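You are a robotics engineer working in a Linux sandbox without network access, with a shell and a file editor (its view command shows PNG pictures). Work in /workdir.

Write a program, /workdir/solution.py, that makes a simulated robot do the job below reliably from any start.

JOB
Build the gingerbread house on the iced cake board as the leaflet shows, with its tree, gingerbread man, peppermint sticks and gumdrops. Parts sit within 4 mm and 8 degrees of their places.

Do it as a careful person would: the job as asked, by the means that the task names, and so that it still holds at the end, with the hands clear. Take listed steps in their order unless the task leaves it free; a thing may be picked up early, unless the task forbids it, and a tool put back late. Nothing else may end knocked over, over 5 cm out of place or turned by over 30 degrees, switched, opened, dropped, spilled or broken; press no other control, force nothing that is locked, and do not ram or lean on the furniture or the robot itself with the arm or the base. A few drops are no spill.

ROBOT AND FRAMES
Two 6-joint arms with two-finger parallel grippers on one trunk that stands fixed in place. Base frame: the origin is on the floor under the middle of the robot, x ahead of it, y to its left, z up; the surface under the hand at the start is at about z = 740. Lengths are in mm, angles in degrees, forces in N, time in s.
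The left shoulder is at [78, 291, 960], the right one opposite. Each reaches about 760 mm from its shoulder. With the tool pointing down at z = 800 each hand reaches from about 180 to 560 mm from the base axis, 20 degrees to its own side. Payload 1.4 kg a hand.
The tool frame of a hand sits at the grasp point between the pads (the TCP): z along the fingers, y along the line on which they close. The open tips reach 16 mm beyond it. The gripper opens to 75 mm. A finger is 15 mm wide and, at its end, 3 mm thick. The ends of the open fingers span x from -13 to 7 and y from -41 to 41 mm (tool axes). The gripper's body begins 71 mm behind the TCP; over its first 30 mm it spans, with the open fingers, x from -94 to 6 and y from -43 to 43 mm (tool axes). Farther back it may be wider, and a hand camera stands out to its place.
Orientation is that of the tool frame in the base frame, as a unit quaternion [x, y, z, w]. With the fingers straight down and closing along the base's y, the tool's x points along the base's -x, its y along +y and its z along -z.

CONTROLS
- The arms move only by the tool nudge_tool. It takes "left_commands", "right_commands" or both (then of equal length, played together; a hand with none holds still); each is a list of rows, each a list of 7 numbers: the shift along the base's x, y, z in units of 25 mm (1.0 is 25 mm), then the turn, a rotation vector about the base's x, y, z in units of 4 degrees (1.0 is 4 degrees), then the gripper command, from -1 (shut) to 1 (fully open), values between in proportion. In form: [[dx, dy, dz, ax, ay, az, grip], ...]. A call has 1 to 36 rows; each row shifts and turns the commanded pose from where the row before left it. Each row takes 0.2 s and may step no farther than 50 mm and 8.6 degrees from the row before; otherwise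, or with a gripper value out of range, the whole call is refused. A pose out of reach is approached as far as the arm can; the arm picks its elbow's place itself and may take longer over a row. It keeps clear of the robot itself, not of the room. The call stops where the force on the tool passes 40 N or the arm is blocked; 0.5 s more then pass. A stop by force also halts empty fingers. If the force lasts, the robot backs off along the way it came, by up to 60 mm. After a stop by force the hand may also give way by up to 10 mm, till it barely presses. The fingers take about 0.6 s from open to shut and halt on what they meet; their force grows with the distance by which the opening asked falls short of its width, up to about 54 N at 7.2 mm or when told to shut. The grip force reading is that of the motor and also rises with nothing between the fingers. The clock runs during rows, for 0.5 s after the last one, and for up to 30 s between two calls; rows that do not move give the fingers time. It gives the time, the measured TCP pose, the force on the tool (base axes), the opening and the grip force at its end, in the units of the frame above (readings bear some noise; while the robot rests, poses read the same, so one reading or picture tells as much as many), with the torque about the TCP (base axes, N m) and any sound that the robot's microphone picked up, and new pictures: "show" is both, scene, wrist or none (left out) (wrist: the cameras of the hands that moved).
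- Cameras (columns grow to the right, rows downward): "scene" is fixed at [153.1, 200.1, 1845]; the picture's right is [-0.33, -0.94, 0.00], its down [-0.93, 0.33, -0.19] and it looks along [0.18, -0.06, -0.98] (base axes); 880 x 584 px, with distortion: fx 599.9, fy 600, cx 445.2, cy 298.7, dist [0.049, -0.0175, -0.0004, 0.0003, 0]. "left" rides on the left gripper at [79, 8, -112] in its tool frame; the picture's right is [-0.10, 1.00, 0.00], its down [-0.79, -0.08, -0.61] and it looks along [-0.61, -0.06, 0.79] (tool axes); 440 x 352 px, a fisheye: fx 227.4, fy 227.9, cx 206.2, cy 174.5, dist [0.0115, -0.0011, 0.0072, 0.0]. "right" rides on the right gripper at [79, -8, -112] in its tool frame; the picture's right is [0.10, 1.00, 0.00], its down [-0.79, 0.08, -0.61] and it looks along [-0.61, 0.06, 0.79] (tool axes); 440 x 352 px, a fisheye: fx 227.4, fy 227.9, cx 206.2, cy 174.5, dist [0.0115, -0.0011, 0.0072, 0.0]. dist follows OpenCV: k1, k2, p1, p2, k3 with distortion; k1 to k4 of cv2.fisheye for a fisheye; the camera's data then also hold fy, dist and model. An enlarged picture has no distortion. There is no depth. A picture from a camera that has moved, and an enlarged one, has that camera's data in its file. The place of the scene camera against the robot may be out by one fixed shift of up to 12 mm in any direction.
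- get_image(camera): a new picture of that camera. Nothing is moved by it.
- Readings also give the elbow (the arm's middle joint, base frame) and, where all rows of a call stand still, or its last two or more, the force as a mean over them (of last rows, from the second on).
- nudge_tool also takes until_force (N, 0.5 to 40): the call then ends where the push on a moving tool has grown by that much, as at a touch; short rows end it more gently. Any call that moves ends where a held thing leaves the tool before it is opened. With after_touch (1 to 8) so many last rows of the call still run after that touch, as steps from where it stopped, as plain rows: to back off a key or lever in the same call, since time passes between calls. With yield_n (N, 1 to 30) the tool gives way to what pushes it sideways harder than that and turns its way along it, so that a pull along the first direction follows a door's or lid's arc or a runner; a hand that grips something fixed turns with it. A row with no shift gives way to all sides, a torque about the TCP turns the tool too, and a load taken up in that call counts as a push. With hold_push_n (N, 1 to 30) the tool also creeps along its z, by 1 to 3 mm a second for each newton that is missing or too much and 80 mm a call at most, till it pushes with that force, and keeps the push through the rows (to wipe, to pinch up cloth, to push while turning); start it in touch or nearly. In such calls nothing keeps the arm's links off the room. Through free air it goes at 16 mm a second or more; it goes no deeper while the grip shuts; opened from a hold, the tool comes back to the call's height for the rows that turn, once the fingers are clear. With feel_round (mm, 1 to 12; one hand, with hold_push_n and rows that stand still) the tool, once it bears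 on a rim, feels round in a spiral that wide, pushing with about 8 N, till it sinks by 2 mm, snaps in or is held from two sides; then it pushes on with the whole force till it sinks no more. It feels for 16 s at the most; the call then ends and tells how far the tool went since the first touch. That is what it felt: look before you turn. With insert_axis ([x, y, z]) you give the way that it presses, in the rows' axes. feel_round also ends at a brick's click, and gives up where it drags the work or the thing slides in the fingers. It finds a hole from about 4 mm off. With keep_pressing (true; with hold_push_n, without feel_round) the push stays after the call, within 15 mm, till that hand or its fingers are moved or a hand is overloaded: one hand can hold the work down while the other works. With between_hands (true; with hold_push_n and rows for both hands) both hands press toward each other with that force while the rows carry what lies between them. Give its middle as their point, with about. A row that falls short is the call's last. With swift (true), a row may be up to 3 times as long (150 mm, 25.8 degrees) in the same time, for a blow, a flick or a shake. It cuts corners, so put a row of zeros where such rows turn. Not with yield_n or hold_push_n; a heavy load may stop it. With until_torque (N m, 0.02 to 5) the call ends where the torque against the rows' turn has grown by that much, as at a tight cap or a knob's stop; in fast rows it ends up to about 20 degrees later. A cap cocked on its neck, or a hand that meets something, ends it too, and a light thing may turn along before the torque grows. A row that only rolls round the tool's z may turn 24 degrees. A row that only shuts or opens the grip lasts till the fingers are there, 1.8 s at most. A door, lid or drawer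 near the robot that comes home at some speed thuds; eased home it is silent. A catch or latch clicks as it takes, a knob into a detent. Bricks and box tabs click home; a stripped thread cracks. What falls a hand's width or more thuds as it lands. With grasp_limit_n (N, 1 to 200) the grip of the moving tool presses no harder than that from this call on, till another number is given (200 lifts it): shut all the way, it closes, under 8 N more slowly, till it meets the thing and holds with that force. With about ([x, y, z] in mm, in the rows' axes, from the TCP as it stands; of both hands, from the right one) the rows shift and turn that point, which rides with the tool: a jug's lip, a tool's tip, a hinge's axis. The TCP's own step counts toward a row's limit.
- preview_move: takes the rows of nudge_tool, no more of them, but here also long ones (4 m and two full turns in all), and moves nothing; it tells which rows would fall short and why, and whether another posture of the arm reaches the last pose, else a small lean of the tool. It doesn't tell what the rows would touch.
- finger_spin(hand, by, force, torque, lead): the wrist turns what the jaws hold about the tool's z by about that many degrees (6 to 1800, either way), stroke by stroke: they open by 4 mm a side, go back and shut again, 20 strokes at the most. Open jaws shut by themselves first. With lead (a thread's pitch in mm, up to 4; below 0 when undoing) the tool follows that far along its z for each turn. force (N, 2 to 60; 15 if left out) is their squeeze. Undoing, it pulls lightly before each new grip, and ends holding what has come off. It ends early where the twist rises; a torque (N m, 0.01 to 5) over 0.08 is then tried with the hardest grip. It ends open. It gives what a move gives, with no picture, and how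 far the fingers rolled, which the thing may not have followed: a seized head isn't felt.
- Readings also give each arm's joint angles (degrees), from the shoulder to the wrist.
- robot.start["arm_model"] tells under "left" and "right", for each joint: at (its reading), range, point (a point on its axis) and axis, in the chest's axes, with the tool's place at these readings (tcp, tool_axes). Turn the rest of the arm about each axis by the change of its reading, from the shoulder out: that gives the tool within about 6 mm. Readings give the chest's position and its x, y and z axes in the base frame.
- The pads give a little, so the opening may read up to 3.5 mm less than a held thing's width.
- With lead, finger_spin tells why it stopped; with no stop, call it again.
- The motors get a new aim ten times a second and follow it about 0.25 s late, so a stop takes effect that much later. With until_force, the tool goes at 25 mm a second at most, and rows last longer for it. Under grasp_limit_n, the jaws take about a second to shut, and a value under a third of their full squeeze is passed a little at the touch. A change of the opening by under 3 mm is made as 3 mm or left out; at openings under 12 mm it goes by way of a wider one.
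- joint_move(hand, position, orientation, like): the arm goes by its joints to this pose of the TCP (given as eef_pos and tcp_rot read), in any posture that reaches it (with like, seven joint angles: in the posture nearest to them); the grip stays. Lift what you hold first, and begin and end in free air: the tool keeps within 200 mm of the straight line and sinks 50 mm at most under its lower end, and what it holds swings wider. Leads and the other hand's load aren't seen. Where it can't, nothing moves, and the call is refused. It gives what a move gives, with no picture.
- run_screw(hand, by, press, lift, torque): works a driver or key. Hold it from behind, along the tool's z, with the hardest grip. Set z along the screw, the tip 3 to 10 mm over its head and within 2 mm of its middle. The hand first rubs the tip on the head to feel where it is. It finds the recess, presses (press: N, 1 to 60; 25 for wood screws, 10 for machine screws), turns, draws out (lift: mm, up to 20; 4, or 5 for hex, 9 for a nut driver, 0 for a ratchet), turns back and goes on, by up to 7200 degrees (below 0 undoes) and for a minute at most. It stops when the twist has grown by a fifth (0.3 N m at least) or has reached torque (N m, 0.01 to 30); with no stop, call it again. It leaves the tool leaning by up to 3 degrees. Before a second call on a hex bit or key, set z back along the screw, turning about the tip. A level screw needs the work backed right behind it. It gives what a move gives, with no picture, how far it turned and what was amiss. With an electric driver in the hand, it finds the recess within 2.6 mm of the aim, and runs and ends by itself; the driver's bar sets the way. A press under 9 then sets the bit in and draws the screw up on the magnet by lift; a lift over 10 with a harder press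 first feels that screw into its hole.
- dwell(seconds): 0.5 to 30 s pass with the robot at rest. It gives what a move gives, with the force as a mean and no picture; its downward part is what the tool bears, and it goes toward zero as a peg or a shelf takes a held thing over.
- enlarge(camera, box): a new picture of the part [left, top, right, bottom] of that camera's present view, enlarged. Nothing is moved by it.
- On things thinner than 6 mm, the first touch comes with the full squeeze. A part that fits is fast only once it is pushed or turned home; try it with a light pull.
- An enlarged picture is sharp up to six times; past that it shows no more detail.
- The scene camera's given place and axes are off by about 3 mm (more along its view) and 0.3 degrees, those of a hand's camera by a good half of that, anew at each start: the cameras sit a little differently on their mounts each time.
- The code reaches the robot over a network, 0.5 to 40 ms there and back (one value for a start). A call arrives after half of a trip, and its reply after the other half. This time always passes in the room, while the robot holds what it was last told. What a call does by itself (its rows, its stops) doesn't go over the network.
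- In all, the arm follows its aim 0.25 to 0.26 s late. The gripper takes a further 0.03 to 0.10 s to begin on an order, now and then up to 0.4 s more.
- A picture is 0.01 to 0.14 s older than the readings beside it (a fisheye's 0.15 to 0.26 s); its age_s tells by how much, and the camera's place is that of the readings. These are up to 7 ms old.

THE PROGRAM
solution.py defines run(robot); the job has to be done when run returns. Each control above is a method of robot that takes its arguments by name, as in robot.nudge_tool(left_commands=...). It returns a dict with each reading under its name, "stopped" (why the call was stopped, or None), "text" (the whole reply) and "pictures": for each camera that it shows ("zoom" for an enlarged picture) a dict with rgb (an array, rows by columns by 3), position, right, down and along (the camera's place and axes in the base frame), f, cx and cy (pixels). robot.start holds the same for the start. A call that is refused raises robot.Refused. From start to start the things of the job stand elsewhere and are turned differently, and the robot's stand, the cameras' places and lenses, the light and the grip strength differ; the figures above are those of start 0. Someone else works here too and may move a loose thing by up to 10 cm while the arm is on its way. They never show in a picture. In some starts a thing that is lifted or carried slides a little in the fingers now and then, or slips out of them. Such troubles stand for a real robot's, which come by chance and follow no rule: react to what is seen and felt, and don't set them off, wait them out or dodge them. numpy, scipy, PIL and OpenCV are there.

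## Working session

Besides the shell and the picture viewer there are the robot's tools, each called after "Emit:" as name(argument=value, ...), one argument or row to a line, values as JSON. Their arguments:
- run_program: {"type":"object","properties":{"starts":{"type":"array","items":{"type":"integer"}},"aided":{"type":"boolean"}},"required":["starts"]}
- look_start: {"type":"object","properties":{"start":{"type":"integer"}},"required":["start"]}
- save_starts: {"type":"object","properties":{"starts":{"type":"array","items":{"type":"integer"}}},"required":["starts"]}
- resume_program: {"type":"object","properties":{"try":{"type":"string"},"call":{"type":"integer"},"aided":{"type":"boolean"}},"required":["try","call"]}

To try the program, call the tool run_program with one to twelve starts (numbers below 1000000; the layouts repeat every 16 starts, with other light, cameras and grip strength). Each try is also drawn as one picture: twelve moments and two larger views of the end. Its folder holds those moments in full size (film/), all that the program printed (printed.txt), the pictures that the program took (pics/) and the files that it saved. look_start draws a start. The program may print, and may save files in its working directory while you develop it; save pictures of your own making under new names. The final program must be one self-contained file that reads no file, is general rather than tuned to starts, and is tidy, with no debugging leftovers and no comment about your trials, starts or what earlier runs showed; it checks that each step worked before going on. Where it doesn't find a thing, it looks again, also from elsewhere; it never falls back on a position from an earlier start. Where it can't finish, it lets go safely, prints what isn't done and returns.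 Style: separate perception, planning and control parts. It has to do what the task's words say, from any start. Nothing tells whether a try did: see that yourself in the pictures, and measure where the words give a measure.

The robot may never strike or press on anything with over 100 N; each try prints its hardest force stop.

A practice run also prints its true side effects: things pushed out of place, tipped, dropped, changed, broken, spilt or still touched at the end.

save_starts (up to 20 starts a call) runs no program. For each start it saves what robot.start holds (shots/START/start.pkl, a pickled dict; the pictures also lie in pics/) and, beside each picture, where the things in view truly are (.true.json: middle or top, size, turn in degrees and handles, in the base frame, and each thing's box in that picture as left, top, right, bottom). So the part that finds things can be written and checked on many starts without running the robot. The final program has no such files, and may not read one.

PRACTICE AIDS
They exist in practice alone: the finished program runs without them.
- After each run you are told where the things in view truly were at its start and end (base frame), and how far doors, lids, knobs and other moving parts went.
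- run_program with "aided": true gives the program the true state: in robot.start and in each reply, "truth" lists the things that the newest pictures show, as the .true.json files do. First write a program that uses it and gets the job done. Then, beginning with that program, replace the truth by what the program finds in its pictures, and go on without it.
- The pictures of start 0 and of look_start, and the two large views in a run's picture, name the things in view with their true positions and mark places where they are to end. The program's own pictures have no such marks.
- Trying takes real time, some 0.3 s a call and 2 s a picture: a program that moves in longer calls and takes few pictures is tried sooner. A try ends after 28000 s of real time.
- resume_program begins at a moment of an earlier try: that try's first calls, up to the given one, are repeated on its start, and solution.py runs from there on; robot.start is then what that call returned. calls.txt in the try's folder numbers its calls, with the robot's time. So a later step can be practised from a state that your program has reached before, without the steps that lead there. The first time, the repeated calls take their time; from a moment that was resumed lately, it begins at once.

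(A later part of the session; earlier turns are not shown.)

```bash
cd /workdir; ls; ls dev dev/src; wc -l dev/src/*.py
```

```text
dev
pics
runs
shots
solution.py
start0
dev:
base0.py
boardP.pkl
board_fit.py
build.py
calib.pkl
calib2.pkl
calib_fit.py
dbg.py
fake.py
fingerP.pkl
finger_fit.py
partsP.pkl
parts_param.py
plan_test.py
py
recorder.py
replay.py
rerun.py
shape.py
sheet.py
src
tools.py
truth.py
z13.pkl
z5.pkl
z6.pkl

dev/src:
a_geometry.py
b_kit.py
c_hand.py
d_vision.py
e_search.py
f_kinematics.py
g_arm.py
h_scene.py
i_space.py
j_plan.py
k_moves.py
l_handle.py
  188 dev/src/a_geometry.py
  129 dev/src/b_kit.py
   32 dev/src/c_hand.py
  209 dev/src/d_vision.py
  107 dev/src/e_search.py
   86 dev/src/f_kinematics.py
  146 dev/src/g_arm.py
  137 dev/src/h_scene.py
  160 dev/src/i_space.py
  117 dev/src/j_plan.py
  133 dev/src/k_moves.py
  162 dev/src/l_handle.py
 1606 total
```

```bash
cd /workdir/dev/src; cat a_geometry.py b_kit.py c_hand.py
```

```text
from contextlib import contextmanager
from copy import copy
from functools import lru_cache
from itertools import product

import cv2
import numpy as np
from scipy.optimize import least_squares
from scipy.spatial import cKDTree
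from scipy.spatial.transform import Rotation

# ======================================================================================
# Geometry: poses (4 x 4, mm) and meshes
# ======================================================================================

X, Y, Z = np.eye(3)


def unit(v):
    v = np.asarray(v, float)
    return v / np.maximum(np.linalg.norm(v, axis=-1, keepdims=True), 1e-12)


def rot_exp(w):
    return cv2.Rodrigues(np.asarray(w, float))[0]


def rot_log(R):
    return Rotation.from_matrix(R[:3, :3]).as_rotvec()


def pose(R=np.eye(3), p=(0, 0, 0)):
    T = np.eye(4)
    T[:3, :3], T[:3, 3] = R, p
    return T


def shift(x=0.0, y=0.0, z=0.0):
    return pose(p=(x, y, z))


def turn(axis, degrees):
    return pose(rot_exp(axis * np.radians(degrees)))


def inverse(T):
    return pose(T[:3, :3].T, -T[:3, :3].T @ T[:3, 3])


def apply(T, points):
    return np.asarray(points, float) @ T[:3, :3].T + T[:3, 3]


def twist_pose(v):
    return pose(rot_exp(v[3:]), v[:3])


def pose_twist(T):
    return np.r_[T[:3, 3], rot_log(T)]


def blend(A, B, share):
    return A @ twist_pose(share * pose_twist(inverse(A) @ B))


def gap_between(A, B):
    """Distance (mm) and angle (degrees) between two poses."""
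    return np.linalg.norm(A[:3, 3] - B[:3, 3]), np.degrees(np.linalg.norm(rot_log(inverse(A) @ B)))


def yaw_of(T):
    return np.degrees(np.arctan2(T[1, 0], T[0, 0]))


def triangulate(outline):
    """Ear clipping of a counter-clockwise outline; gives triples of indices."""
    def left_of(a, b, c):
        return (b[0] - a[0]) * (c[1] - a[1]) - (b[1] - a[1]) * (c[0] - a[0])

    rest, triples = list(range(len(outline))), []
    while len(rest) > 3:
        for k in range(len(rest)):
            ear = rest[k - 2], rest[k - 1], rest[k]
            a, b, c = (outline[i] for i in ear)
            inside = (min(left_of(a, b, outline[i]), left_of(b, c, outline[i]), left_of(c, a, outline[i])) > -1e-9
                      for i in rest if i not in ear)
            if left_of(a, b, c) > 1e-9 and not any(inside):
                break
        triples.append(ear)
        rest.remove(ear[1])
    return triples + [tuple(rest)]


class Mesh:
    """Closed surfaces as outward triangles with a material each, and their convex edges."""

    def __init__(self, triangles, material, edges=None):
        self.triangles = np.asarray(triangles, float)
        self.material = np.broadcast_to(material, len(self.triangles))
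        a, b, c = self.triangles.transpose(1, 0, 2)
        self.normals = unit(np.cross(b - a, c - a))
        self.ends, self.sides, self.edge_material = edges or self._convex_edges()

    def _convex_edges(self):
        normals = self.normals
        keys = [[tuple(p) for p in triangle] for triangle in np.round(self.triangles, 3) + 0.0]
        owner = {(k[j - 1], k[j]): i for i, k in enumerate(keys) for j in range(3)}
        found = [((a, b), (normals[i], normals[owner[b, a]]), self.material[i]) for (a, b), i in owner.items()
                 if a < b and (b, a) in owner and np.cross(normals[i], normals[owner[b, a]]) @ unit(np.subtract(b, a)) > 0.01]
        return tuple(np.array(column) for column in zip(*found))

    def moved(self, T):
        return Mesh(apply(T, self.triangles), self.material,
                    (apply(T, self.ends), self.sides @ T[:3, :3].T, self.edge_material))

    def __add__(self, other):
        def both(name):
            return np.concatenate([getattr(self, name), getattr(other, name)])
        return Mesh(both("triangles"), both("material"), (both("ends"), both("sides"), both("edge_material")))


@lru_cache(maxsize=None)
def surface(mesh, spacing):
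    """Points about so far apart on a mesh's faces, with the normal and the material at each."""
    points, faces = [], []
    for i, (a, b, c) in enumerate(mesh.triangles):
        n = int(max(np.linalg.norm(e) for e in (b - a, c - b, a - c)) / (0.7 * spacing)) + 1
        u, v = np.nonzero(np.add.outer(np.arange(n + 1), np.arange(n + 1)) <= n)
        points.append(a + np.outer(u, b - a) / n + np.outer(v, c - a) / n)
        faces.append(np.full(len(u), i))
    points, faces = np.concatenate(points), np.concatenate(faces)
    _, kept = np.unique(np.c_[np.round(points / spacing), np.round(mesh.normals[faces])], axis=0, return_index=True)
    return points[kept], mesh.normals[faces[kept]], mesh.material[faces[kept]]


def joined(meshes):
    return sum(meshes[1:], meshes[0])


def prism(outline, low, high, material):
    """An outline in x and y, drawn out along z."""
    outline = np.asarray(outline, float)
    if cv2.contourArea(outline.astype(np.float32), oriented=True) < 0:
        outline = outline[::-1]
    under, over = (np.c_[outline, np.full(len(outline), z)] for z in (low, high))
    triangles = []
    for a, b, c in triangulate(outline):
        triangles += [over[[a, b, c]], under[[c, b, a]]]
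    for i in range(len(outline)):
        triangles += [[under[i - 1], under[i], over[i]], [under[i - 1], over[i], over[i - 1]]]
    return Mesh(triangles, material)


def plate(outline, thickness, material):
    """An outline in x and z, drawn out evenly along y."""
    return prism(outline, -thickness / 2, thickness / 2, material).moved(turn(X, 90))


def block(low, high, material):
    corners = [(low[0], low[1]), (high[0], low[1]), (high[0], high[1]), (low[0], high[1])]
    return prism(corners, low[2], high[2], material)


def loft(levels, material):
    """A solid through rectangles (z, x0, x1, y0, y1), from the lowest up."""
    rings = [np.array([(x0, y0, z), (x1, y0, z), (x1, y1, z), (x0, y1, z)], float) for z, x0, x1, y0, y1 in levels]
    quads = [rings[0][::-1], rings[-1]] + [np.array([a[i - 1], a[i], b[i], b[i - 1]])
                                           for a, b in zip(rings, rings[1:]) for i in range(4)]
    return Mesh([quad[half] for quad in quads for half in ([0, 1, 2], [0, 2, 3])], material)


def lathe(profile, material, sides=16):
    """A closed counter-clockwise profile of (radius, z), turned about z."""
    angles = np.arange(sides) * 2 * np.pi / sides
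    rings = [np.c_[r * np.cos(angles), r * np.sin(angles), np.full(sides, z)] for r, z in profile]
    triangles = np.array([t for k in range(len(rings)) for i in range(sides) for t in (
        [rings[k - 1][i - 1], rings[k - 1][i], rings[k][i]], [rings[k - 1][i - 1], rings[k][i], rings[k][i - 1]])])
    area = np.linalg.norm(np.cross(triangles[:, 1] - triangles[:, 0], triangles[:, 2] - triangles[:, 0]), axis=1)
    return Mesh(triangles[area > 1e-6], material)


def mirrored(half):
    """A whole outline from its half with x >= 0."""
    return list(half) + [(-x, z) for x, z in half[::-1] if x > 1e-6]


def arc(x, z, radius, first, last, count):
    return [(x + radius * np.cos(a), z + radius * np.sin(a)) for a in np.radians(np.linspace(first, last, count))]
from a_geometry import *

# ======================================================================================
# The kit: colours, shapes, and the places that the leaflet gives the parts
# ======================================================================================

TABLE, ICING, BLUE, BROWN, TEAL, RED, GREEN, YELLOW, ORANGE, WOOD, CANDY, SNOW, HAND, UNSURE = range(14)
# Colours as ln(red / green) and ln(green / blue), less those of the table; only the hand counts as dark.
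CHROMA = np.array([(0, 0, 0), (-0.03, -0.08, 0), (-0.24, -0.27, 0), (0.40, 0.29, 0), (-0.38, -0.22, 0),
                   (0.93, -0.06, 0), (-0.66, 0.5, 0), (0.13, 0.88, 0), (0.66, 0.76, 0), (0.12, 0.12, 0),
                   (0.25, -0.13, 0), (-0.03, -0.08, 0), (-0.07, -0.16, -1.1), (0, 0, 0)])
TRACKED = ~np.isin(np.arange(14), (TABLE, UNSURE))
DARK_LEVEL = 5.0
LEAST_STEP, LEAST_COARSE_STEP = 0.15, 0.07
EDGE_NOISE = 2.0
FISHEYE_RADIUS = 235

TABLE_Z = 740.0
BOARD_THICKNESS = 12.0
COOKIE = 6.0

# Places on the board, from the middle of its top; the house's front faces -y.
HOUSE = np.array([-28.65, 22.35])
WALL_SPACING, GABLE_SPACING = 86.7, 96.4
DOOR_PLACE, MAN_PLACE, TREE_PLACE = (-49.85, -49.15), (-101.15, -74.35), (90.15, 42.55)
SOCKETS = (-56.85, -89.45), (1.55, -89.45)
RINGS = {RED: (47.95, -74.35), GREEN: (81.15, -74.35), YELLOW: (114.35, -74.35)}
BEAD_HEIGHT = 8.5
GABLE_PEAK, GABLE_EAVES = np.array([0.0, 107.0]), np.array([57.0, 62.8])
RACK_SLOTS, RACK_FLOOR = (-78, -26, 26, 78), 8.0


def bead(x, y, length, yaw):
    section = mirrored([(3.5, 0), (3.5, 3.5), (2.05, 6.75), (0, BEAD_HEIGHT)])
    return plate(section, length, BLUE).moved(shift(x, y) @ turn(Z, yaw + 90))


def board_pieces():
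    """The icing on the board, piece by piece, and last the board itself."""
    pair, beads = (-7, 7), []
    for x in HOUSE[0] + np.array([-0.5, 0.5]) * WALL_SPACING:
        beads += [(x + s, HOUSE[1], 80, 90) for s in pair] + [(x, HOUSE[1] + s, 9.9, 0) for s in (-66.5, 66.5)]
    x, y = DOOR_PLACE
    beads += [(x + s, y, 25.8, 90) for s in pair] + [(x, y - 19.1, 9.9, 0)]
    x, y = MAN_PLACE
    beads += [(x, y + s, 28, 0) for s in pair] + [(x + s, y, 9.9, 90) for s in (-21.1, 21.1)]
    x, y = TREE_PLACE
    beads += [(x + a, y + s, 17, 0) for a in (-16.7, 16.7) for s in pair] + [(x + s, y, 9.9, 90) for s in (-31.2, 31.2)]
    socket = lathe([(12, 0), (10.1, 12.2), (7.4, 12.2), (5.5, 10), (5.5, 0)], BLUE)
    pieces = [bead(*b) for b in beads] + [socket.moved(shift(*place)) for place in SOCKETS]
    pieces += [lathe([(15.6, 0), (15, 3.5), (12.6, 3.5), (11.6, 0)], colour, 20).moved(shift(*place))
               for colour, place in RINGS.items()]
    corners = [p for (sx, sy), a in zip(((1, 1), (-1, 1), (-1, -1), (1, -1)), (0, 90, 180, 270))
               for p in arc(121 * sx, 91 * sy, 14, a, a + 90, 4)]
    return pieces + [prism(corners, -BOARD_THICKNESS, 0, ICING)]


def gable_half():
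    down = unit(GABLE_EAVES - GABLE_PEAK)
    up = np.array([-down[1], down[0]])
    tab = [GABLE_PEAK + s * down + h * up for s, h in ((50.1, 0), (50.1, 6), (48.3, 10), (36.8, 10), (35, 6), (35, 0))]
    slot = [(37.8, 0), (39, 4), (39, 33.5), (47.6, 33.5), (47.6, 4), (48.8, 0)]
    return slot + [(57, 0), *map(tuple, [GABLE_EAVES, *tab, GABLE_PEAK])]


def dome(colour):
    return lathe([(0, 0), (10, 0), (9.3, 9.9), (7.5, 15.1), (4.8, 17.4), (0, 19)], colour)


def rack(half_width):
    rails = [block((3.6 - half_width, y + s - 3.5, RACK_FLOOR), (half_width - 3.6, y + s + 3.5, 17), TEAL)
             for y in RACK_SLOTS for s in (-7.4, 7.4)]
    return joined([block((-half_width, -95.9, 0), (half_width, 95.9, RACK_FLOOR), TEAL), *rails])


def make_shapes():
    """Every shape stands on its own z = 0; flat cookies lie in their x and z."""
    tree = [(26.6, 0), (26.6, 10.5), (30.7, 10.5), (16.6, 36.7), (23.6, 36.7), (12.6, 60.7), (17.6, 60.7), (9.3, 82)]
    halves = {
        "wall": [(62, 0), (62, 62), (53.5, 62), (52.4, 59.5), (52.4, 30.5), (44, 30.5), (44, 59.5), (42.9, 62)],
        "window gable": gable_half(),
        "doorway gable": arc(0, 35.8, 15.7, 75, 0, 6) + [(15.7, 0)] + gable_half(),
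        "door": [(14.9, 0)] + arc(0, 35.1, 14.9, 0, 90, 5),
        "man": [(0, 16), (1.2, 0), (17.3, 0), (10, 24.4), (10, 27.8)] + arc(17.3, 33.2, 5.4, -90, 90, 5)
        + arc(0, 49.5, 10.1, -50, 90, 6),
        "lower tree half": tree + [(5.5, 82), (4.2, 79.1), (4.2, 40.7)],
        "upper tree half": [(4.2, 42.4), (4.2, 2.9), (5.5, 0)] + tree}
    shapes = {name: plate(mirrored(half), COOKIE, BROWN) for name, half in halves.items()}
    slots = [(x, 48.2 * end + y) for end in (1, -1) for x, y in ((0, 4.3), (9.2, 4.3), (9.2, -4.3), (0, -4.3))]
    half_roof = prism([(0, -66), (41, -66), (41, 66), (0, 66), *slots], 0, COOKIE, BROWN)
    shapes["roof"] = half_roof + half_roof.moved(turn(Z, 180)) + dome(ORANGE).moved(shift(z=COOKIE))
    shapes["chimney"] = plate(mirrored([(0, 11.8), (15.7, 0), (15.7, 43)]), 26.4, BROWN) \
        + block((-18, -15, 43), (18, 15, 47), SNOW)
    shapes["stick"] = lathe([(0, 0), (5, 0), (5, 62), (0, 62)], CANDY, 12)
    shapes["stick holder"] = block((-40, -20, 0), (40, 20, 16), WOOD)
    shapes.update({"red gumdrop": dome(RED), "green gumdrop": dome(GREEN), "yellow gumdrop": dome(YELLOW),
                   "wide rack": rack(69.8), "narrow rack": rack(35.7), "board": joined(board_pieces())})
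    return shapes


SHAPES = make_shapes()
COOKIES = ("wall", "window gable", "doorway gable", "door", "man", "lower tree half", "upper tree half")
ROUND = ("stick", "red gumdrop", "green gumdrop", "yellow gumdrop")


class Step:
    """One part to set: its equivalent poses on the board, and how far over them it may first meet something."""

    def __init__(self, name, place, entry):
        self.name, self.entry = name, entry
        self.places = [place @ turn(Z, yaw) for yaw in range(0, 360, 20 if name in ROUND else 180)]


def leaflet():
    """The steps in their order; those of one group may be done in any order."""
    house, slope = shift(*HOUSE), np.degrees(np.arctan2(*((GABLE_EAVES - GABLE_PEAK) * (1, -1))[::-1]))
    ridge = house @ shift(z=GABLE_PEAK[1])
    return [[Step("wall", house @ shift(x=s * WALL_SPACING / 2) @ turn(Z, 90), BEAD_HEIGHT) for s in (-1, 1)],
            [Step("door", shift(*DOOR_PLACE) @ turn(Z, 90), BEAD_HEIGHT)],
            [Step("window gable", house @ shift(y=GABLE_SPACING / 2), 62)],
            [Step("doorway gable", house @ shift(y=-GABLE_SPACING / 2), 62)],
            [Step("roof", ridge @ turn(Z, yaw) @ turn(Y, slope) @ shift(x=42.55), 10) for yaw in (0, 180)],
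            [Step("lower tree half", shift(*TREE_PLACE), BEAD_HEIGHT)],
            [Step("chimney", ridge @ shift(z=COOKIE / np.cos(np.radians(slope)) - 11.8), 9)],
            [Step("man", shift(*MAN_PLACE), BEAD_HEIGHT)],
            [Step("upper tree half", shift(*TREE_PLACE) @ turn(Z, 90), 82)],
            *([Step(name + " gumdrop", shift(*RINGS[colour]), 3.5)]
              for name, colour in (("yellow", YELLOW), ("green", GREEN), ("red", RED))),
            [Step("stick", shift(*place), 12.2) for place in SOCKETS]]
from b_kit import *

# ======================================================================================
# The hand's shape, in the tool frame
# ======================================================================================

# A finger, level by level: z, its least x, its thickness. Its front is flat.
FINGER_LEVELS = [(-62, -92, 24.4), (-53, -92, 23.9), (-35, -39, 16.7), (-23, -31, 11.4), (-11, -23.4, 6.9),
                 (1, -15.5, 4.9), (11.3, -6.3, 3.0), (13.3, -4.3, 2.5)]
FINGER_FRONT, FINGER_REACH, WIDEST = 6.2, 16.0, 75.0
FINGERS = {side: loft([(z, x, FINGER_FRONT, min(0, side * t), max(0, side * t)) for z, x, t in FINGER_LEVELS], HAND)
           for side in (1, -1)}
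PALM = block((-97, -43, -96), (6, 43, -62), UNSURE) + block((-73, -29, -200), (-15, 29, -96), UNSURE)


def ball_row(first, last, radius):
    count = int(np.linalg.norm(np.subtract(last, first)) / (1.1 * radius)) + 2
    return np.c_[np.linspace(first, last, count), np.full(count, radius)]


# Balls (x, y, z, radius) that fill the hand; those of a finger are counted from its pad.
FINGER_BALLS = np.vstack([ball_row((back + r, r, z), (7 - r, r, z), r) for z, back, r in (
    (14, -6, 2), (11, -8.5, 2), (7.5, -11.5, 2.2), (4, -14.5, 2.5), (0, -17.5, 2.8), (-5, -21, 3.2), (-11, -25, 3.8),
    (-18, -30, 5), (-27, -37, 7), (-39, -58, 9.5), (-54, -96, 13))])
PALM_BALLS = np.vstack([*(ball_row((-80, y, -79), (-11, y, -79), 19) for y in (-26, 0, 26)),
                        ball_row((-46, 0, -115), (-44, 0, -175), 34), (-84, 0, -97, 19),
                        ball_row((-15, 0, -125), (66, 0, -125), 13), (83, 0, -122, 24)])


def hand_balls(gap):
    pad = FINGER_BALLS + (0, gap / 2, 0, 0)
    return np.vstack([pad, pad * (1, -1, 1, 1), PALM_BALLS])
```

```bash
cd /workdir/dev/src; cat d_vision.py e_search.py f_kinematics.py
```

```text
from c_hand import *

# ======================================================================================
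# Perception: pictures, and fitting the outlines of known shapes to them
# ======================================================================================


class Body:
    """A frame whose pose is estimated, relative to its parent; it may carry a mesh."""

    def __init__(self, name, local, mesh=None, parent=None):
        self.name, self.local, self.mesh, self.parent = name, local, mesh, parent

    @property
    def world(self):
        return self.parent.world @ self.local if self.parent else self.local

    def chain(self):
        return [self] + (self.parent.chain() if self.parent else [])

    def attach(self, parent):
        self.local = inverse(parent.world) @ self.world if parent else self.world
        self.parent = parent


class View:
    """One picture, as chroma, with its lens and the Body of the camera that took it."""

    def __init__(self, picture, camera):
        self.camera = camera
        self.rgb = np.asarray(picture["rgb"])
        self.size = np.array(self.rgb.shape[1::-1])
        self.f = np.array([picture["f"], picture.get("fy", picture["f"])])
        self.centre = np.array([picture["cx"], picture["cy"]])
        self.model, self.dist = picture.get("model"), picture.get("dist")
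        logs = np.log(cv2.GaussianBlur(self.rgb.astype(np.float32), (0, 0), 0.8) + DARK_LEVEL)
        self.chroma = np.dstack([logs[..., 0] - logs[..., 1], logs[..., 1] - logs[..., 2], logs.mean(axis=2)])

    def pixels(self, points):
        """Where points in the camera's frame show; nan for those behind it."""
        xy = points[..., :2] / np.where(points[..., 2:] > 1e-3, points[..., 2:], np.nan)
        r = np.maximum(np.linalg.norm(xy, axis=-1, keepdims=True), 1e-9)
        if self.model == "fisheye":
            angle = np.arctan(r)
            xy = xy / r * angle * np.polyval([*self.dist[::-1], 1], angle ** 2)
        return xy * self.f + self.centre

    def holds(self, pixels, border=2):
        inside = np.all((pixels > border) & (pixels < self.size - 1 - border), axis=-1)
        if self.model == "fisheye":
            inside &= np.linalg.norm(pixels - self.centre, axis=-1) < FISHEYE_RADIUS
        return inside

    def sample(self, pixels, image=None):
        grid = np.nan_to_num(pixels, nan=-9.0).astype(np.float32)
        return cv2.remap(self.chroma if image is None else image, grid, None, cv2.INTER_LINEAR,
                         borderMode=cv2.BORDER_REPLICATE)

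    def ray(self, pixels):
        """The inverse of pixels, as unit rays."""
        xy = (pixels - self.centre) / self.f
        if self.model != "fisheye":
            return unit(np.concatenate([xy, np.ones_like(xy[..., :1])], axis=-1))
        angle = np.linalg.norm(xy, axis=-1, keepdims=True)
        angle /= np.polyval([*self.dist[::-1], 1], angle ** 2)
        return np.concatenate([unit(xy) * np.sin(angle), np.cos(angle)], axis=-1)


class Sight:
    """Casts rays from a camera at a set of bodies."""

    def __init__(self, camera, bodies):
        to_camera = inverse(camera.world)
        t = np.concatenate([apply(to_camera @ b.world, b.mesh.triangles) for b in bodies])
        material = np.concatenate([b.mesh.material for b in bodies])
        owner = np.concatenate([np.full(len(b.mesh.material), i) for i, b in enumerate(bodies)])
        normal = np.cross(t[:, 1] - t[:, 0], t[:, 2] - t[:, 0])
        level = np.sum(normal * t[:, 0], axis=1)
        front = (level < -1e-6) & (t[:, :, 2].max(axis=1) > 0)
        t, self.normal, self.level = t[front], normal[front], level[front]
        self.material, self.owner = material[front], owner[front]
        self.walls = [np.cross(t[:, k], t[:, k - 1]).astype(np.float32) for k in range(3)]

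    def cast(self, rays):
        """Distance, material and body index of what each unit ray meets first."""
        narrow = rays.astype(np.float32)
        hit = narrow @ self.walls[0].T >= 0
        for wall in self.walls[1:]:
            hit &= narrow @ wall.T >= 0
        ray, face = np.nonzero(hit)
        depth = self.level[face] / np.sum(self.normal[face] * rays[ray], axis=1)
        order = np.argsort(-depth)
        distance, material, owner = np.full(len(rays), 1e5), np.full(len(rays), TABLE), np.full(len(rays), -1)
        ray, face = ray[order], face[order]
        distance[ray], material[ray], owner[ray] = depth[order], self.material[face], self.owner[face]
        return distance, material, owner


class Outline:
    """Points on the visible outline of one body in one view, and the edges found for them."""

    def __init__(self, view, body, sight, coarse):
        self.view, self.body, mesh = view, body, body.mesh
        T = inverse(view.camera.world) @ body.world
        eye = inverse(T)[:3, 3]
        facing = np.sum(mesh.sides * (eye - mesh.ends[:, :1]), axis=2) > 0
        edges = np.nonzero(facing[:, 0] != facing[:, 1])[0]
        a, b = apply(T, mesh.ends[edges, 0]), apply(T, mesh.ends[edges, 1])
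        length = np.linalg.norm(unit(a) - unit(b), axis=1) * view.f[0] / (7 if coarse else 5)
        marks = np.arange(0.5, length.sum())
        k = np.searchsorted(np.cumsum(length), marks)
        part = ((np.cumsum(length)[k] - marks) / length[k])[:, None]
        points = a[k] * part + b[k] * (1 - part)
        inside = view.holds(view.pixels(points), 4)
        points, k = points[inside], k[inside]
        out = unit(np.cross(points, (b - a)[k]))
        out *= np.sign(np.sum(out * (mesh.sides[edges[k]].sum(axis=1) @ T[:3, :3].T), axis=1))[:, None]
        rays, reach, pixel = unit(points), np.linalg.norm(points, axis=1), 1 / view.f[0]
        free = sight.cast(unit(rays + 0.3 * pixel * out))[0] > reach - 1.5
        _, within, _ = sight.cast(unit(rays - 2 * pixel * out))
        _, beyond, _ = sight.cast(unit(rays + 3 * pixel * out))
        step = CHROMA[within] - CHROMA[beyond]
        keep = free & (within == mesh.edge_material[edges[k]]) & TRACKED[within] & (beyond != UNSURE)
        keep &= (np.linalg.norm(step, axis=1) > (LEAST_COARSE_STEP if coarse else LEAST_STEP)) & (coarse | (within != ICING))
        self.points, self.step = apply(inverse(T), points[keep]), step[keep]
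        self.rays, self.out = rays[keep], out[keep]
        self.planes, self.weight = self.out, np.zeros(len(self.out))

    def search(self, reach):
        """Looks across each point, up to reach pixels, for the expected step in colour."""
        if not len(self.points):
            return
        pixel, width = 1 / self.view.f[0], 3
        offsets = np.arange(-reach - width, reach + width + 1.0)
        rays = self.rays[:, None] + offsets[None, :, None] * pixel * self.out[:, None]
        along = np.cross(self.rays, self.out)[:, None] * pixel
        colour = sum(self.view.sample(self.view.pixels(rays + s * along)) for s in (-1.5, 0, 1.5)) / 3
        profile = np.einsum("ntc,nc->nt", colour, self.step / np.sum(self.step ** 2, axis=1, keepdims=True))
        kernel = np.r_[0.7, 1, 0.8, 0, -0.8, -1, -0.7][None] / 2.5
        drop = cv2.filter2D(profile, -1, kernel)[:, width:-width]
        offsets = offsets[width:-width]
        peak = (drop[:, 1:-1] >= drop[:, :-2]) & (drop[:, 1:-1] > drop[:, 2:])
        merit = peak * np.minimum(drop[:, 1:-1], 0.6) * np.exp(-0.5 * (offsets[1:-1] / reach) ** 2)
        n, best = np.arange(len(drop)), merit.argmax(axis=1) + 1
        before, at, after = drop[n, best - 1], drop[n, best], drop[n, best + 1]
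        found = offsets[best] + np.clip((before - after) / (2 * (before - 2 * at + after) - 1e-9), -0.5, 0.5)
        self.planes = self.out - (found * pixel)[:, None] * self.rays
        self.weight = np.clip((at - 0.15) / 0.25, 0, 1) * (merit[n, best - 1] > 0)

    def misses(self):
        """How far (pixels) each point lies outside the edge found for it."""
        points = apply(inverse(self.view.camera.world) @ self.body.world, self.points)
        return np.sum(self.planes * unit(points), axis=1) * self.view.f[0]

    def slopes(self, frame):
        """Change of the misses with a small motion of the body in the given frame's axes."""
        camera = self.view.camera.world
        points = apply(self.body.world, self.points)
        scale = self.view.f[0] / np.linalg.norm(points - camera[:3, 3], axis=1)
        normals = self.planes @ camera[:3, :3].T @ frame[:3, :3]
        return np.c_[normals, np.cross(apply(inverse(frame), points), normals)] * scale[:, None]


class Fit:
    """Adjusts the poses of the free bodies till the outlines of the watched ones match the views.

    free maps a Body to the spread (mm and degrees, in its own axes) of its present pose.
    """

    def __init__(self, views, watched, others, free, reaches=(12, 6, 3)):
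        self.free = list(free)
        self.start = [b.local.copy() for b in self.free]
        spread = np.concatenate([np.r_[s[:3], np.radians(s[3:])] for s in map(np.array, free.values())])
        self.prior = np.diag(1 / np.maximum(spread, 1e-6) ** 2)
        bodies = [b for b in dict.fromkeys([*watched, *others]) if b.mesh]
        for reach in reaches:
            sights = {camera: Sight(camera, bodies) for camera in {v.camera for v in views}}
            self.outlines = [Outline(v, b, sights[v.camera], reach > 6) for v in views for b in watched]
            self.outlines = [o for o in self.outlines if len(o.points)]
            for outline in self.outlines:
                outline.search(reach)
            for scale in np.maximum(np.array([0.6, 0.35, 0.2, 0.15]) * reach, 0.8):
                self._step(scale)

    def _step(self, scale):
        offset = np.concatenate([pose_twist(inverse(T) @ b.local) for T, b in zip(self.start, self.free)])
        self.information, pull = self.prior.copy(), self.prior @ offset
        for outline in self.outlines:
            miss = outline.misses()
            weight = outline.weight / (1 + (miss / scale) ** 2) ** 2 / EDGE_NOISE ** 2
            slopes = np.zeros((len(miss), len(offset)))
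            for i, body in enumerate(self.free):
                sign = (body in outline.body.chain()) - (body in outline.view.camera.chain())
                if sign:
                    slopes[:, 6 * i:6 * i + 6] = sign * outline.slopes(body.world)
            self.information += slopes.T @ (slopes * weight[:, None])
            pull += slopes.T @ (weight * miss)
        for body, change in zip(self.free, -np.linalg.solve(self.information, pull).reshape(-1, 6)):
            body.local = body.local @ twist_pose(change)

    def covariance(self, body):
        i = 6 * self.free.index(body)
        return np.linalg.inv(self.information)[i:i + 6, i:i + 6]

    def support(self, body, camera=None, tolerance=1.8):
        """How many outline points of the body lie on an edge, and their share of all its points."""
        chosen = [o for o in self.outlines if o.body is body and camera in (None, o.view.camera)]
        good = sum(int(np.sum((o.weight > 0.3) & (np.abs(o.misses()) < tolerance))) for o in chosen)
        return good, good / max(sum(len(o.points) for o in chosen), 1)
from d_vision import *

# ======================================================================================
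# Perception: finding things on the table by their colours
# ======================================================================================

WORK_AREA = np.array([(165, -600), (730, 640)])
CELL, LAYER = 4.0, 8.0


class Snapshot:
    """A view, fixed in the world, with the colours of the pixels that nothing known covers."""

    def __init__(self, view, tint, known):
        self.view = copy(view)
        self.view.camera = Body("camera", view.camera.world)
        self.colour, self.free = view.chroma[..., :2] - tint, np.ones(view.size[::-1], np.float32)
        self.cover(known)

    def cover(self, bodies, border=3):
        view = self.view
        coarse = np.stack(np.meshgrid(*(np.arange(2, n, 4.0) for n in view.size)), axis=-1)
        owner = Sight(view.camera, bodies).cast(view.ray(coarse.reshape(-1, 2)))[2]
        free = cv2.erode(np.float32(owner < 0).reshape(coarse.shape[:2]), np.ones((border, border)))
        self.free *= cv2.resize(free, tuple(map(int, view.size)), interpolation=cv2.INTER_NEAREST)

    def sample(self, points):
        """The colour at each point of the world, and whether it is in sight."""
        pixels = self.view.pixels(apply(inverse(self.view.camera.world), points))
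        return self.view.sample(pixels, self.colour), self.view.holds(pixels) * self.view.sample(pixels, self.free)


def table_tint(snapshots):
    """The commonest colour on the near part of the table."""
    points = np.stack(np.meshgrid(np.arange(240, 480, 6.0), np.arange(-480, 560, 6.0), TABLE_Z), axis=-1)[:, :, 0]
    colours = np.vstack([colour[seen > 0.5] for colour, seen in (s.sample(points) for s in snapshots)])
    tint = np.median(colours, axis=0)
    for reach in (0.1, 0.06, 0.04):
        tint = np.median(colours[np.linalg.norm(colours - tint, axis=1) < reach], axis=0)
    return tint


def likeness(colour, material):
    """From 0 to 1: how well colours suit a material."""
    own = CHROMA[material, :2]
    along, across = colour @ own / (own @ own), colour @ (own[1], -own[0]) / (own @ own)
    width = 0.3 * np.clip(along, 0.5, 1.5)
    return np.clip(2 * along - 0.5, 0, 1) * np.clip(2.2 - 0.8 * along, 0, 1) * np.exp(-0.5 * (across / width) ** 2)


@lru_cache(maxsize=None)
def colour_marks(mesh):
    """(material, points) for each colour that a shape shows from above, the chief one first; and points round it."""
    points, normals, materials = surface(mesh, 4.0)
    above = Sight(Body("above", shift(z=2000) @ turn(X, 180)), [Body("shape", np.eye(4), mesh)])
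    rays = (points + 0.3 * normals) * (1, -1, -1) + (0, 0, 2000)
    shown = (normals[:, 2] > -0.3) & (above.cast(unit(rays))[0] > np.linalg.norm(rays, axis=1) - 45)
    low, high = points.min(axis=0) - 8, points.max(axis=0) + 8
    corners = np.array([(x, y, low[2] + 8) for x, y in (low[:2], (high[0], low[1]), high[:2], (low[0], high[1]))])
    around = np.linspace(corners, np.roll(corners, 1, axis=0), 10, endpoint=False).reshape(-1, 3)
    shares = np.bincount(materials[shown]) / shown.sum()
    order = np.random.default_rng(0).permutation(len(points))
    return [(m, points[order][(shown & (materials == m))[order]][:56])
            for m in np.argsort(-shares) if shares[m] > 0.04], around


class ColourField:
    """What a set of snapshots shows over an area of the table, layer by layer."""

    def __init__(self, snapshots, area, margin):
        self.snapshots, self.pad = snapshots, int(margin / CELL)
        self.x, self.y = (np.arange(a - self.pad * CELL, b + self.pad * CELL, CELL) for a, b in np.transpose(area))
        self.layers, self.maps = {}, {}

    def _map(self, material, layer):
        """Summed likeness and the count of views, cell by cell, at one height."""
        if layer not in self.layers:
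            points = np.stack(np.broadcast_arrays(self.x[:, None], self.y, TABLE_Z + layer * LAYER), axis=-1)
            self.layers[layer] = [snapshot.sample(points) for snapshot in self.snapshots]
        if (material, layer) not in self.maps:
            sums = sum(np.dstack([likeness(colour, material) * seen, seen]) for colour, seen in self.layers[layer])
            self.maps[material, layer] = cv2.GaussianBlur(np.float32(sums), (0, 0), 0.8)
        return self.maps[material, layer]

    def _share(self, material, points):
        """For a shape's origin at each cell: the mean likeness at its points."""
        rows, columns = len(self.x) - 2 * self.pad, len(self.y) - 2 * self.pad
        sums = np.zeros((rows, columns, 2), np.float32)
        for i, j, layer in np.round(points / (CELL, CELL, LAYER) + (self.pad, self.pad, 0)).astype(int):
            sums += self._map(material, layer)[i:i + rows, j:j + columns]
        return sums[..., 0] / np.maximum(sums[..., 1], 0.6 * len(points))

    def candidates(self, mesh, height, yaws, count, allowed):
        """The best (score, pose) pairs for a shape that stands upright at that height."""
        marks, around = colour_marks(mesh)
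        scores = []
        for yaw in yaws:
            T = shift(z=height - TABLE_Z) @ turn(Z, yaw)
            inside = np.prod([self._share(material, apply(T, points)) + 0.02 for material, points in marks], axis=0)
            scores.append(inside ** (1 / len(marks)) * (1 - self._share(marks[0][0], apply(T, around))))
        scores, found = np.array(scores) * allowed(self.x[self.pad:-self.pad, None], self.y[self.pad:-self.pad]), []
        for _ in range(count):
            k, i, j = np.unravel_index(scores.argmax(), scores.shape)
            found.append((float(scores[k, i, j]), shift(self.x[i + self.pad], self.y[j + self.pad], height) @ turn(Z, yaws[k])))
            alike = np.abs((np.array(yaws) - yaws[k] + 180) % 360 - 180) < 25
            scores[alike, max(i - 5, 0):i + 6, max(j - 5, 0):j + 6] = 0
        return found
from e_search import *

# ======================================================================================
# Kinematics
# ======================================================================================


def rotations(axis, angles):
    c, s = np.cos(angles), np.sin(angles)
    i, j = (axis + 1) % 3, (axis + 2) % 3
    R = np.zeros(np.shape(angles) + (3, 3))
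    R[..., axis, axis], R[..., i, i], R[..., j, j], R[..., j, i], R[..., i, j] = 1, c, c, s, -s
    return R


class Linkage:
    """One arm: a turning base, three pitch joints, a side joint and a roll. Angles in radians."""

    JOINTS = [0, 1, 3, 4, 5, 6]

    def __init__(self, start, hand):
        model = start["arm_model"][hand]
        self.side = 1.0 if hand == "left" else -1.0
        self.limits = np.radians(np.array(model["range"])[self.JOINTS])
        at = np.radians(np.array(model["at"])[self.JOINTS])
        points, axes = (np.array(model[k])[self.JOINTS] for k in ("point", "axis"))
        wrist = points[4] + axes[4] * ((points[5] - points[4]) @ axes[4])
        self.base = np.r_[points[0, :2], points[1, 2]] + np.round(start["chest position"])
        self.neck = np.linalg.norm((points[1] - points[0])[:2])
        self.lengths = np.linalg.norm(np.diff([*points[1:4], wrist], axis=0), axis=1)
        self.crook = at[1] + at[2] - np.arccos((points[3, 2] - points[2, 2]) / self.lengths[1])
        self.wrist_to_tcp = np.array(model["tool_axes"]) @ (np.array(model["tcp"]) - wrist)

    def frames(self, q):
        """The shoulder, elbow, pitch and wrist points, and the pose of the tool, for one or many postures."""
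        q = np.asarray(q, float)
        swing = rotations(2, -self.side * q[..., 0])
        pitches = q[..., 1], q[..., 1] + q[..., 2] - self.crook, q[..., 1:4].sum(axis=-1)
        points = [self.base + swing[..., 0] * self.neck]
        for length, pitch in zip(self.lengths, pitches):
            points.append(points[-1] + length * (swing @ rotations(1, pitch))[..., 2])
        R = swing @ rotations(1, pitches[2]) @ rotations(0, self.side * (np.pi / 2 - q[..., 4])) \
            @ rotations(2, -self.side * q[..., 5])
        T = np.zeros(q.shape[:-1] + (4, 4))
        T[..., :3, :3], T[..., :3, 3], T[..., 3, 3] = R, points[-1] + R @ self.wrist_to_tcp, 1
        return np.stack(points, axis=-2), T

    def tool(self, q):
        return self.frames(q)[1]

    def posture(self, T):
        """Joint angles for one or many tool poses, elbow up; nan where out of reach."""
        R = T[..., :3, :3]
        wrist = T[..., :3, 3] - R @ self.wrist_to_tcp - self.base
        heading = np.arctan2(wrist[..., 1], wrist[..., 0])
        local = rotations(2, -heading) @ R
        pitch = np.arctan2(local[..., 0, 2], local[..., 2, 2]) % (2 * np.pi)
        lean = -np.arcsin(np.clip(local[..., 1, 2], -1, 1))
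        roll = np.arctan2(local[..., 1, 0], local[..., 1, 1])
        upper, fore, last = self.lengths
        out = np.hypot(wrist[..., 0], wrist[..., 1]) - self.neck - last * np.sin(pitch)
        up = wrist[..., 2] - last * np.cos(pitch)
        cosine = (out ** 2 + up ** 2 - upper ** 2 - fore ** 2) / (2 * upper * fore)
        bend = np.arccos(np.where(np.abs(cosine) <= 1, cosine, np.nan))
        shoulder = np.arctan2(out, up) - np.arctan2(fore * np.sin(bend), upper + fore * np.cos(bend))
        elbow = bend + self.crook
        return np.stack([-self.side * heading, shoulder, elbow, pitch - shoulder - elbow,
                         np.pi / 2 - self.side * lean, -self.side * roll], axis=-1)

    def slopes(self, q):
        """The tool's pose, and its motion (in its own axes) with each joint."""
        T = self.tool(q + np.vstack([np.zeros(6), 1e-5 * np.eye(6)]))
        D = inverse(T[0]) @ T[1:]
        return T[0], np.c_[D[:, :3, 3], D[:, 2, 1], D[:, 0, 2], D[:, 1, 0]].T / 1e-5

    def nearest(self, T, q):
        """The posture near q that brings the tool to T, or as close to it as the arm reaches."""
        exact = self.posture(T)
        if np.all(np.isfinite(exact)) and exact[2] - self.crook > 0.15:
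            return exact
        scale = np.array([1, 1, 1, 200, 200, 200])
        for _ in range(6):
            now, J = self.slopes(q)
            J, miss = J * scale[:, None], pose_twist(inverse(now) @ T) * scale
            q = q + np.linalg.solve(J.T @ J + 400 * np.eye(6), J.T @ miss)
        return q
```

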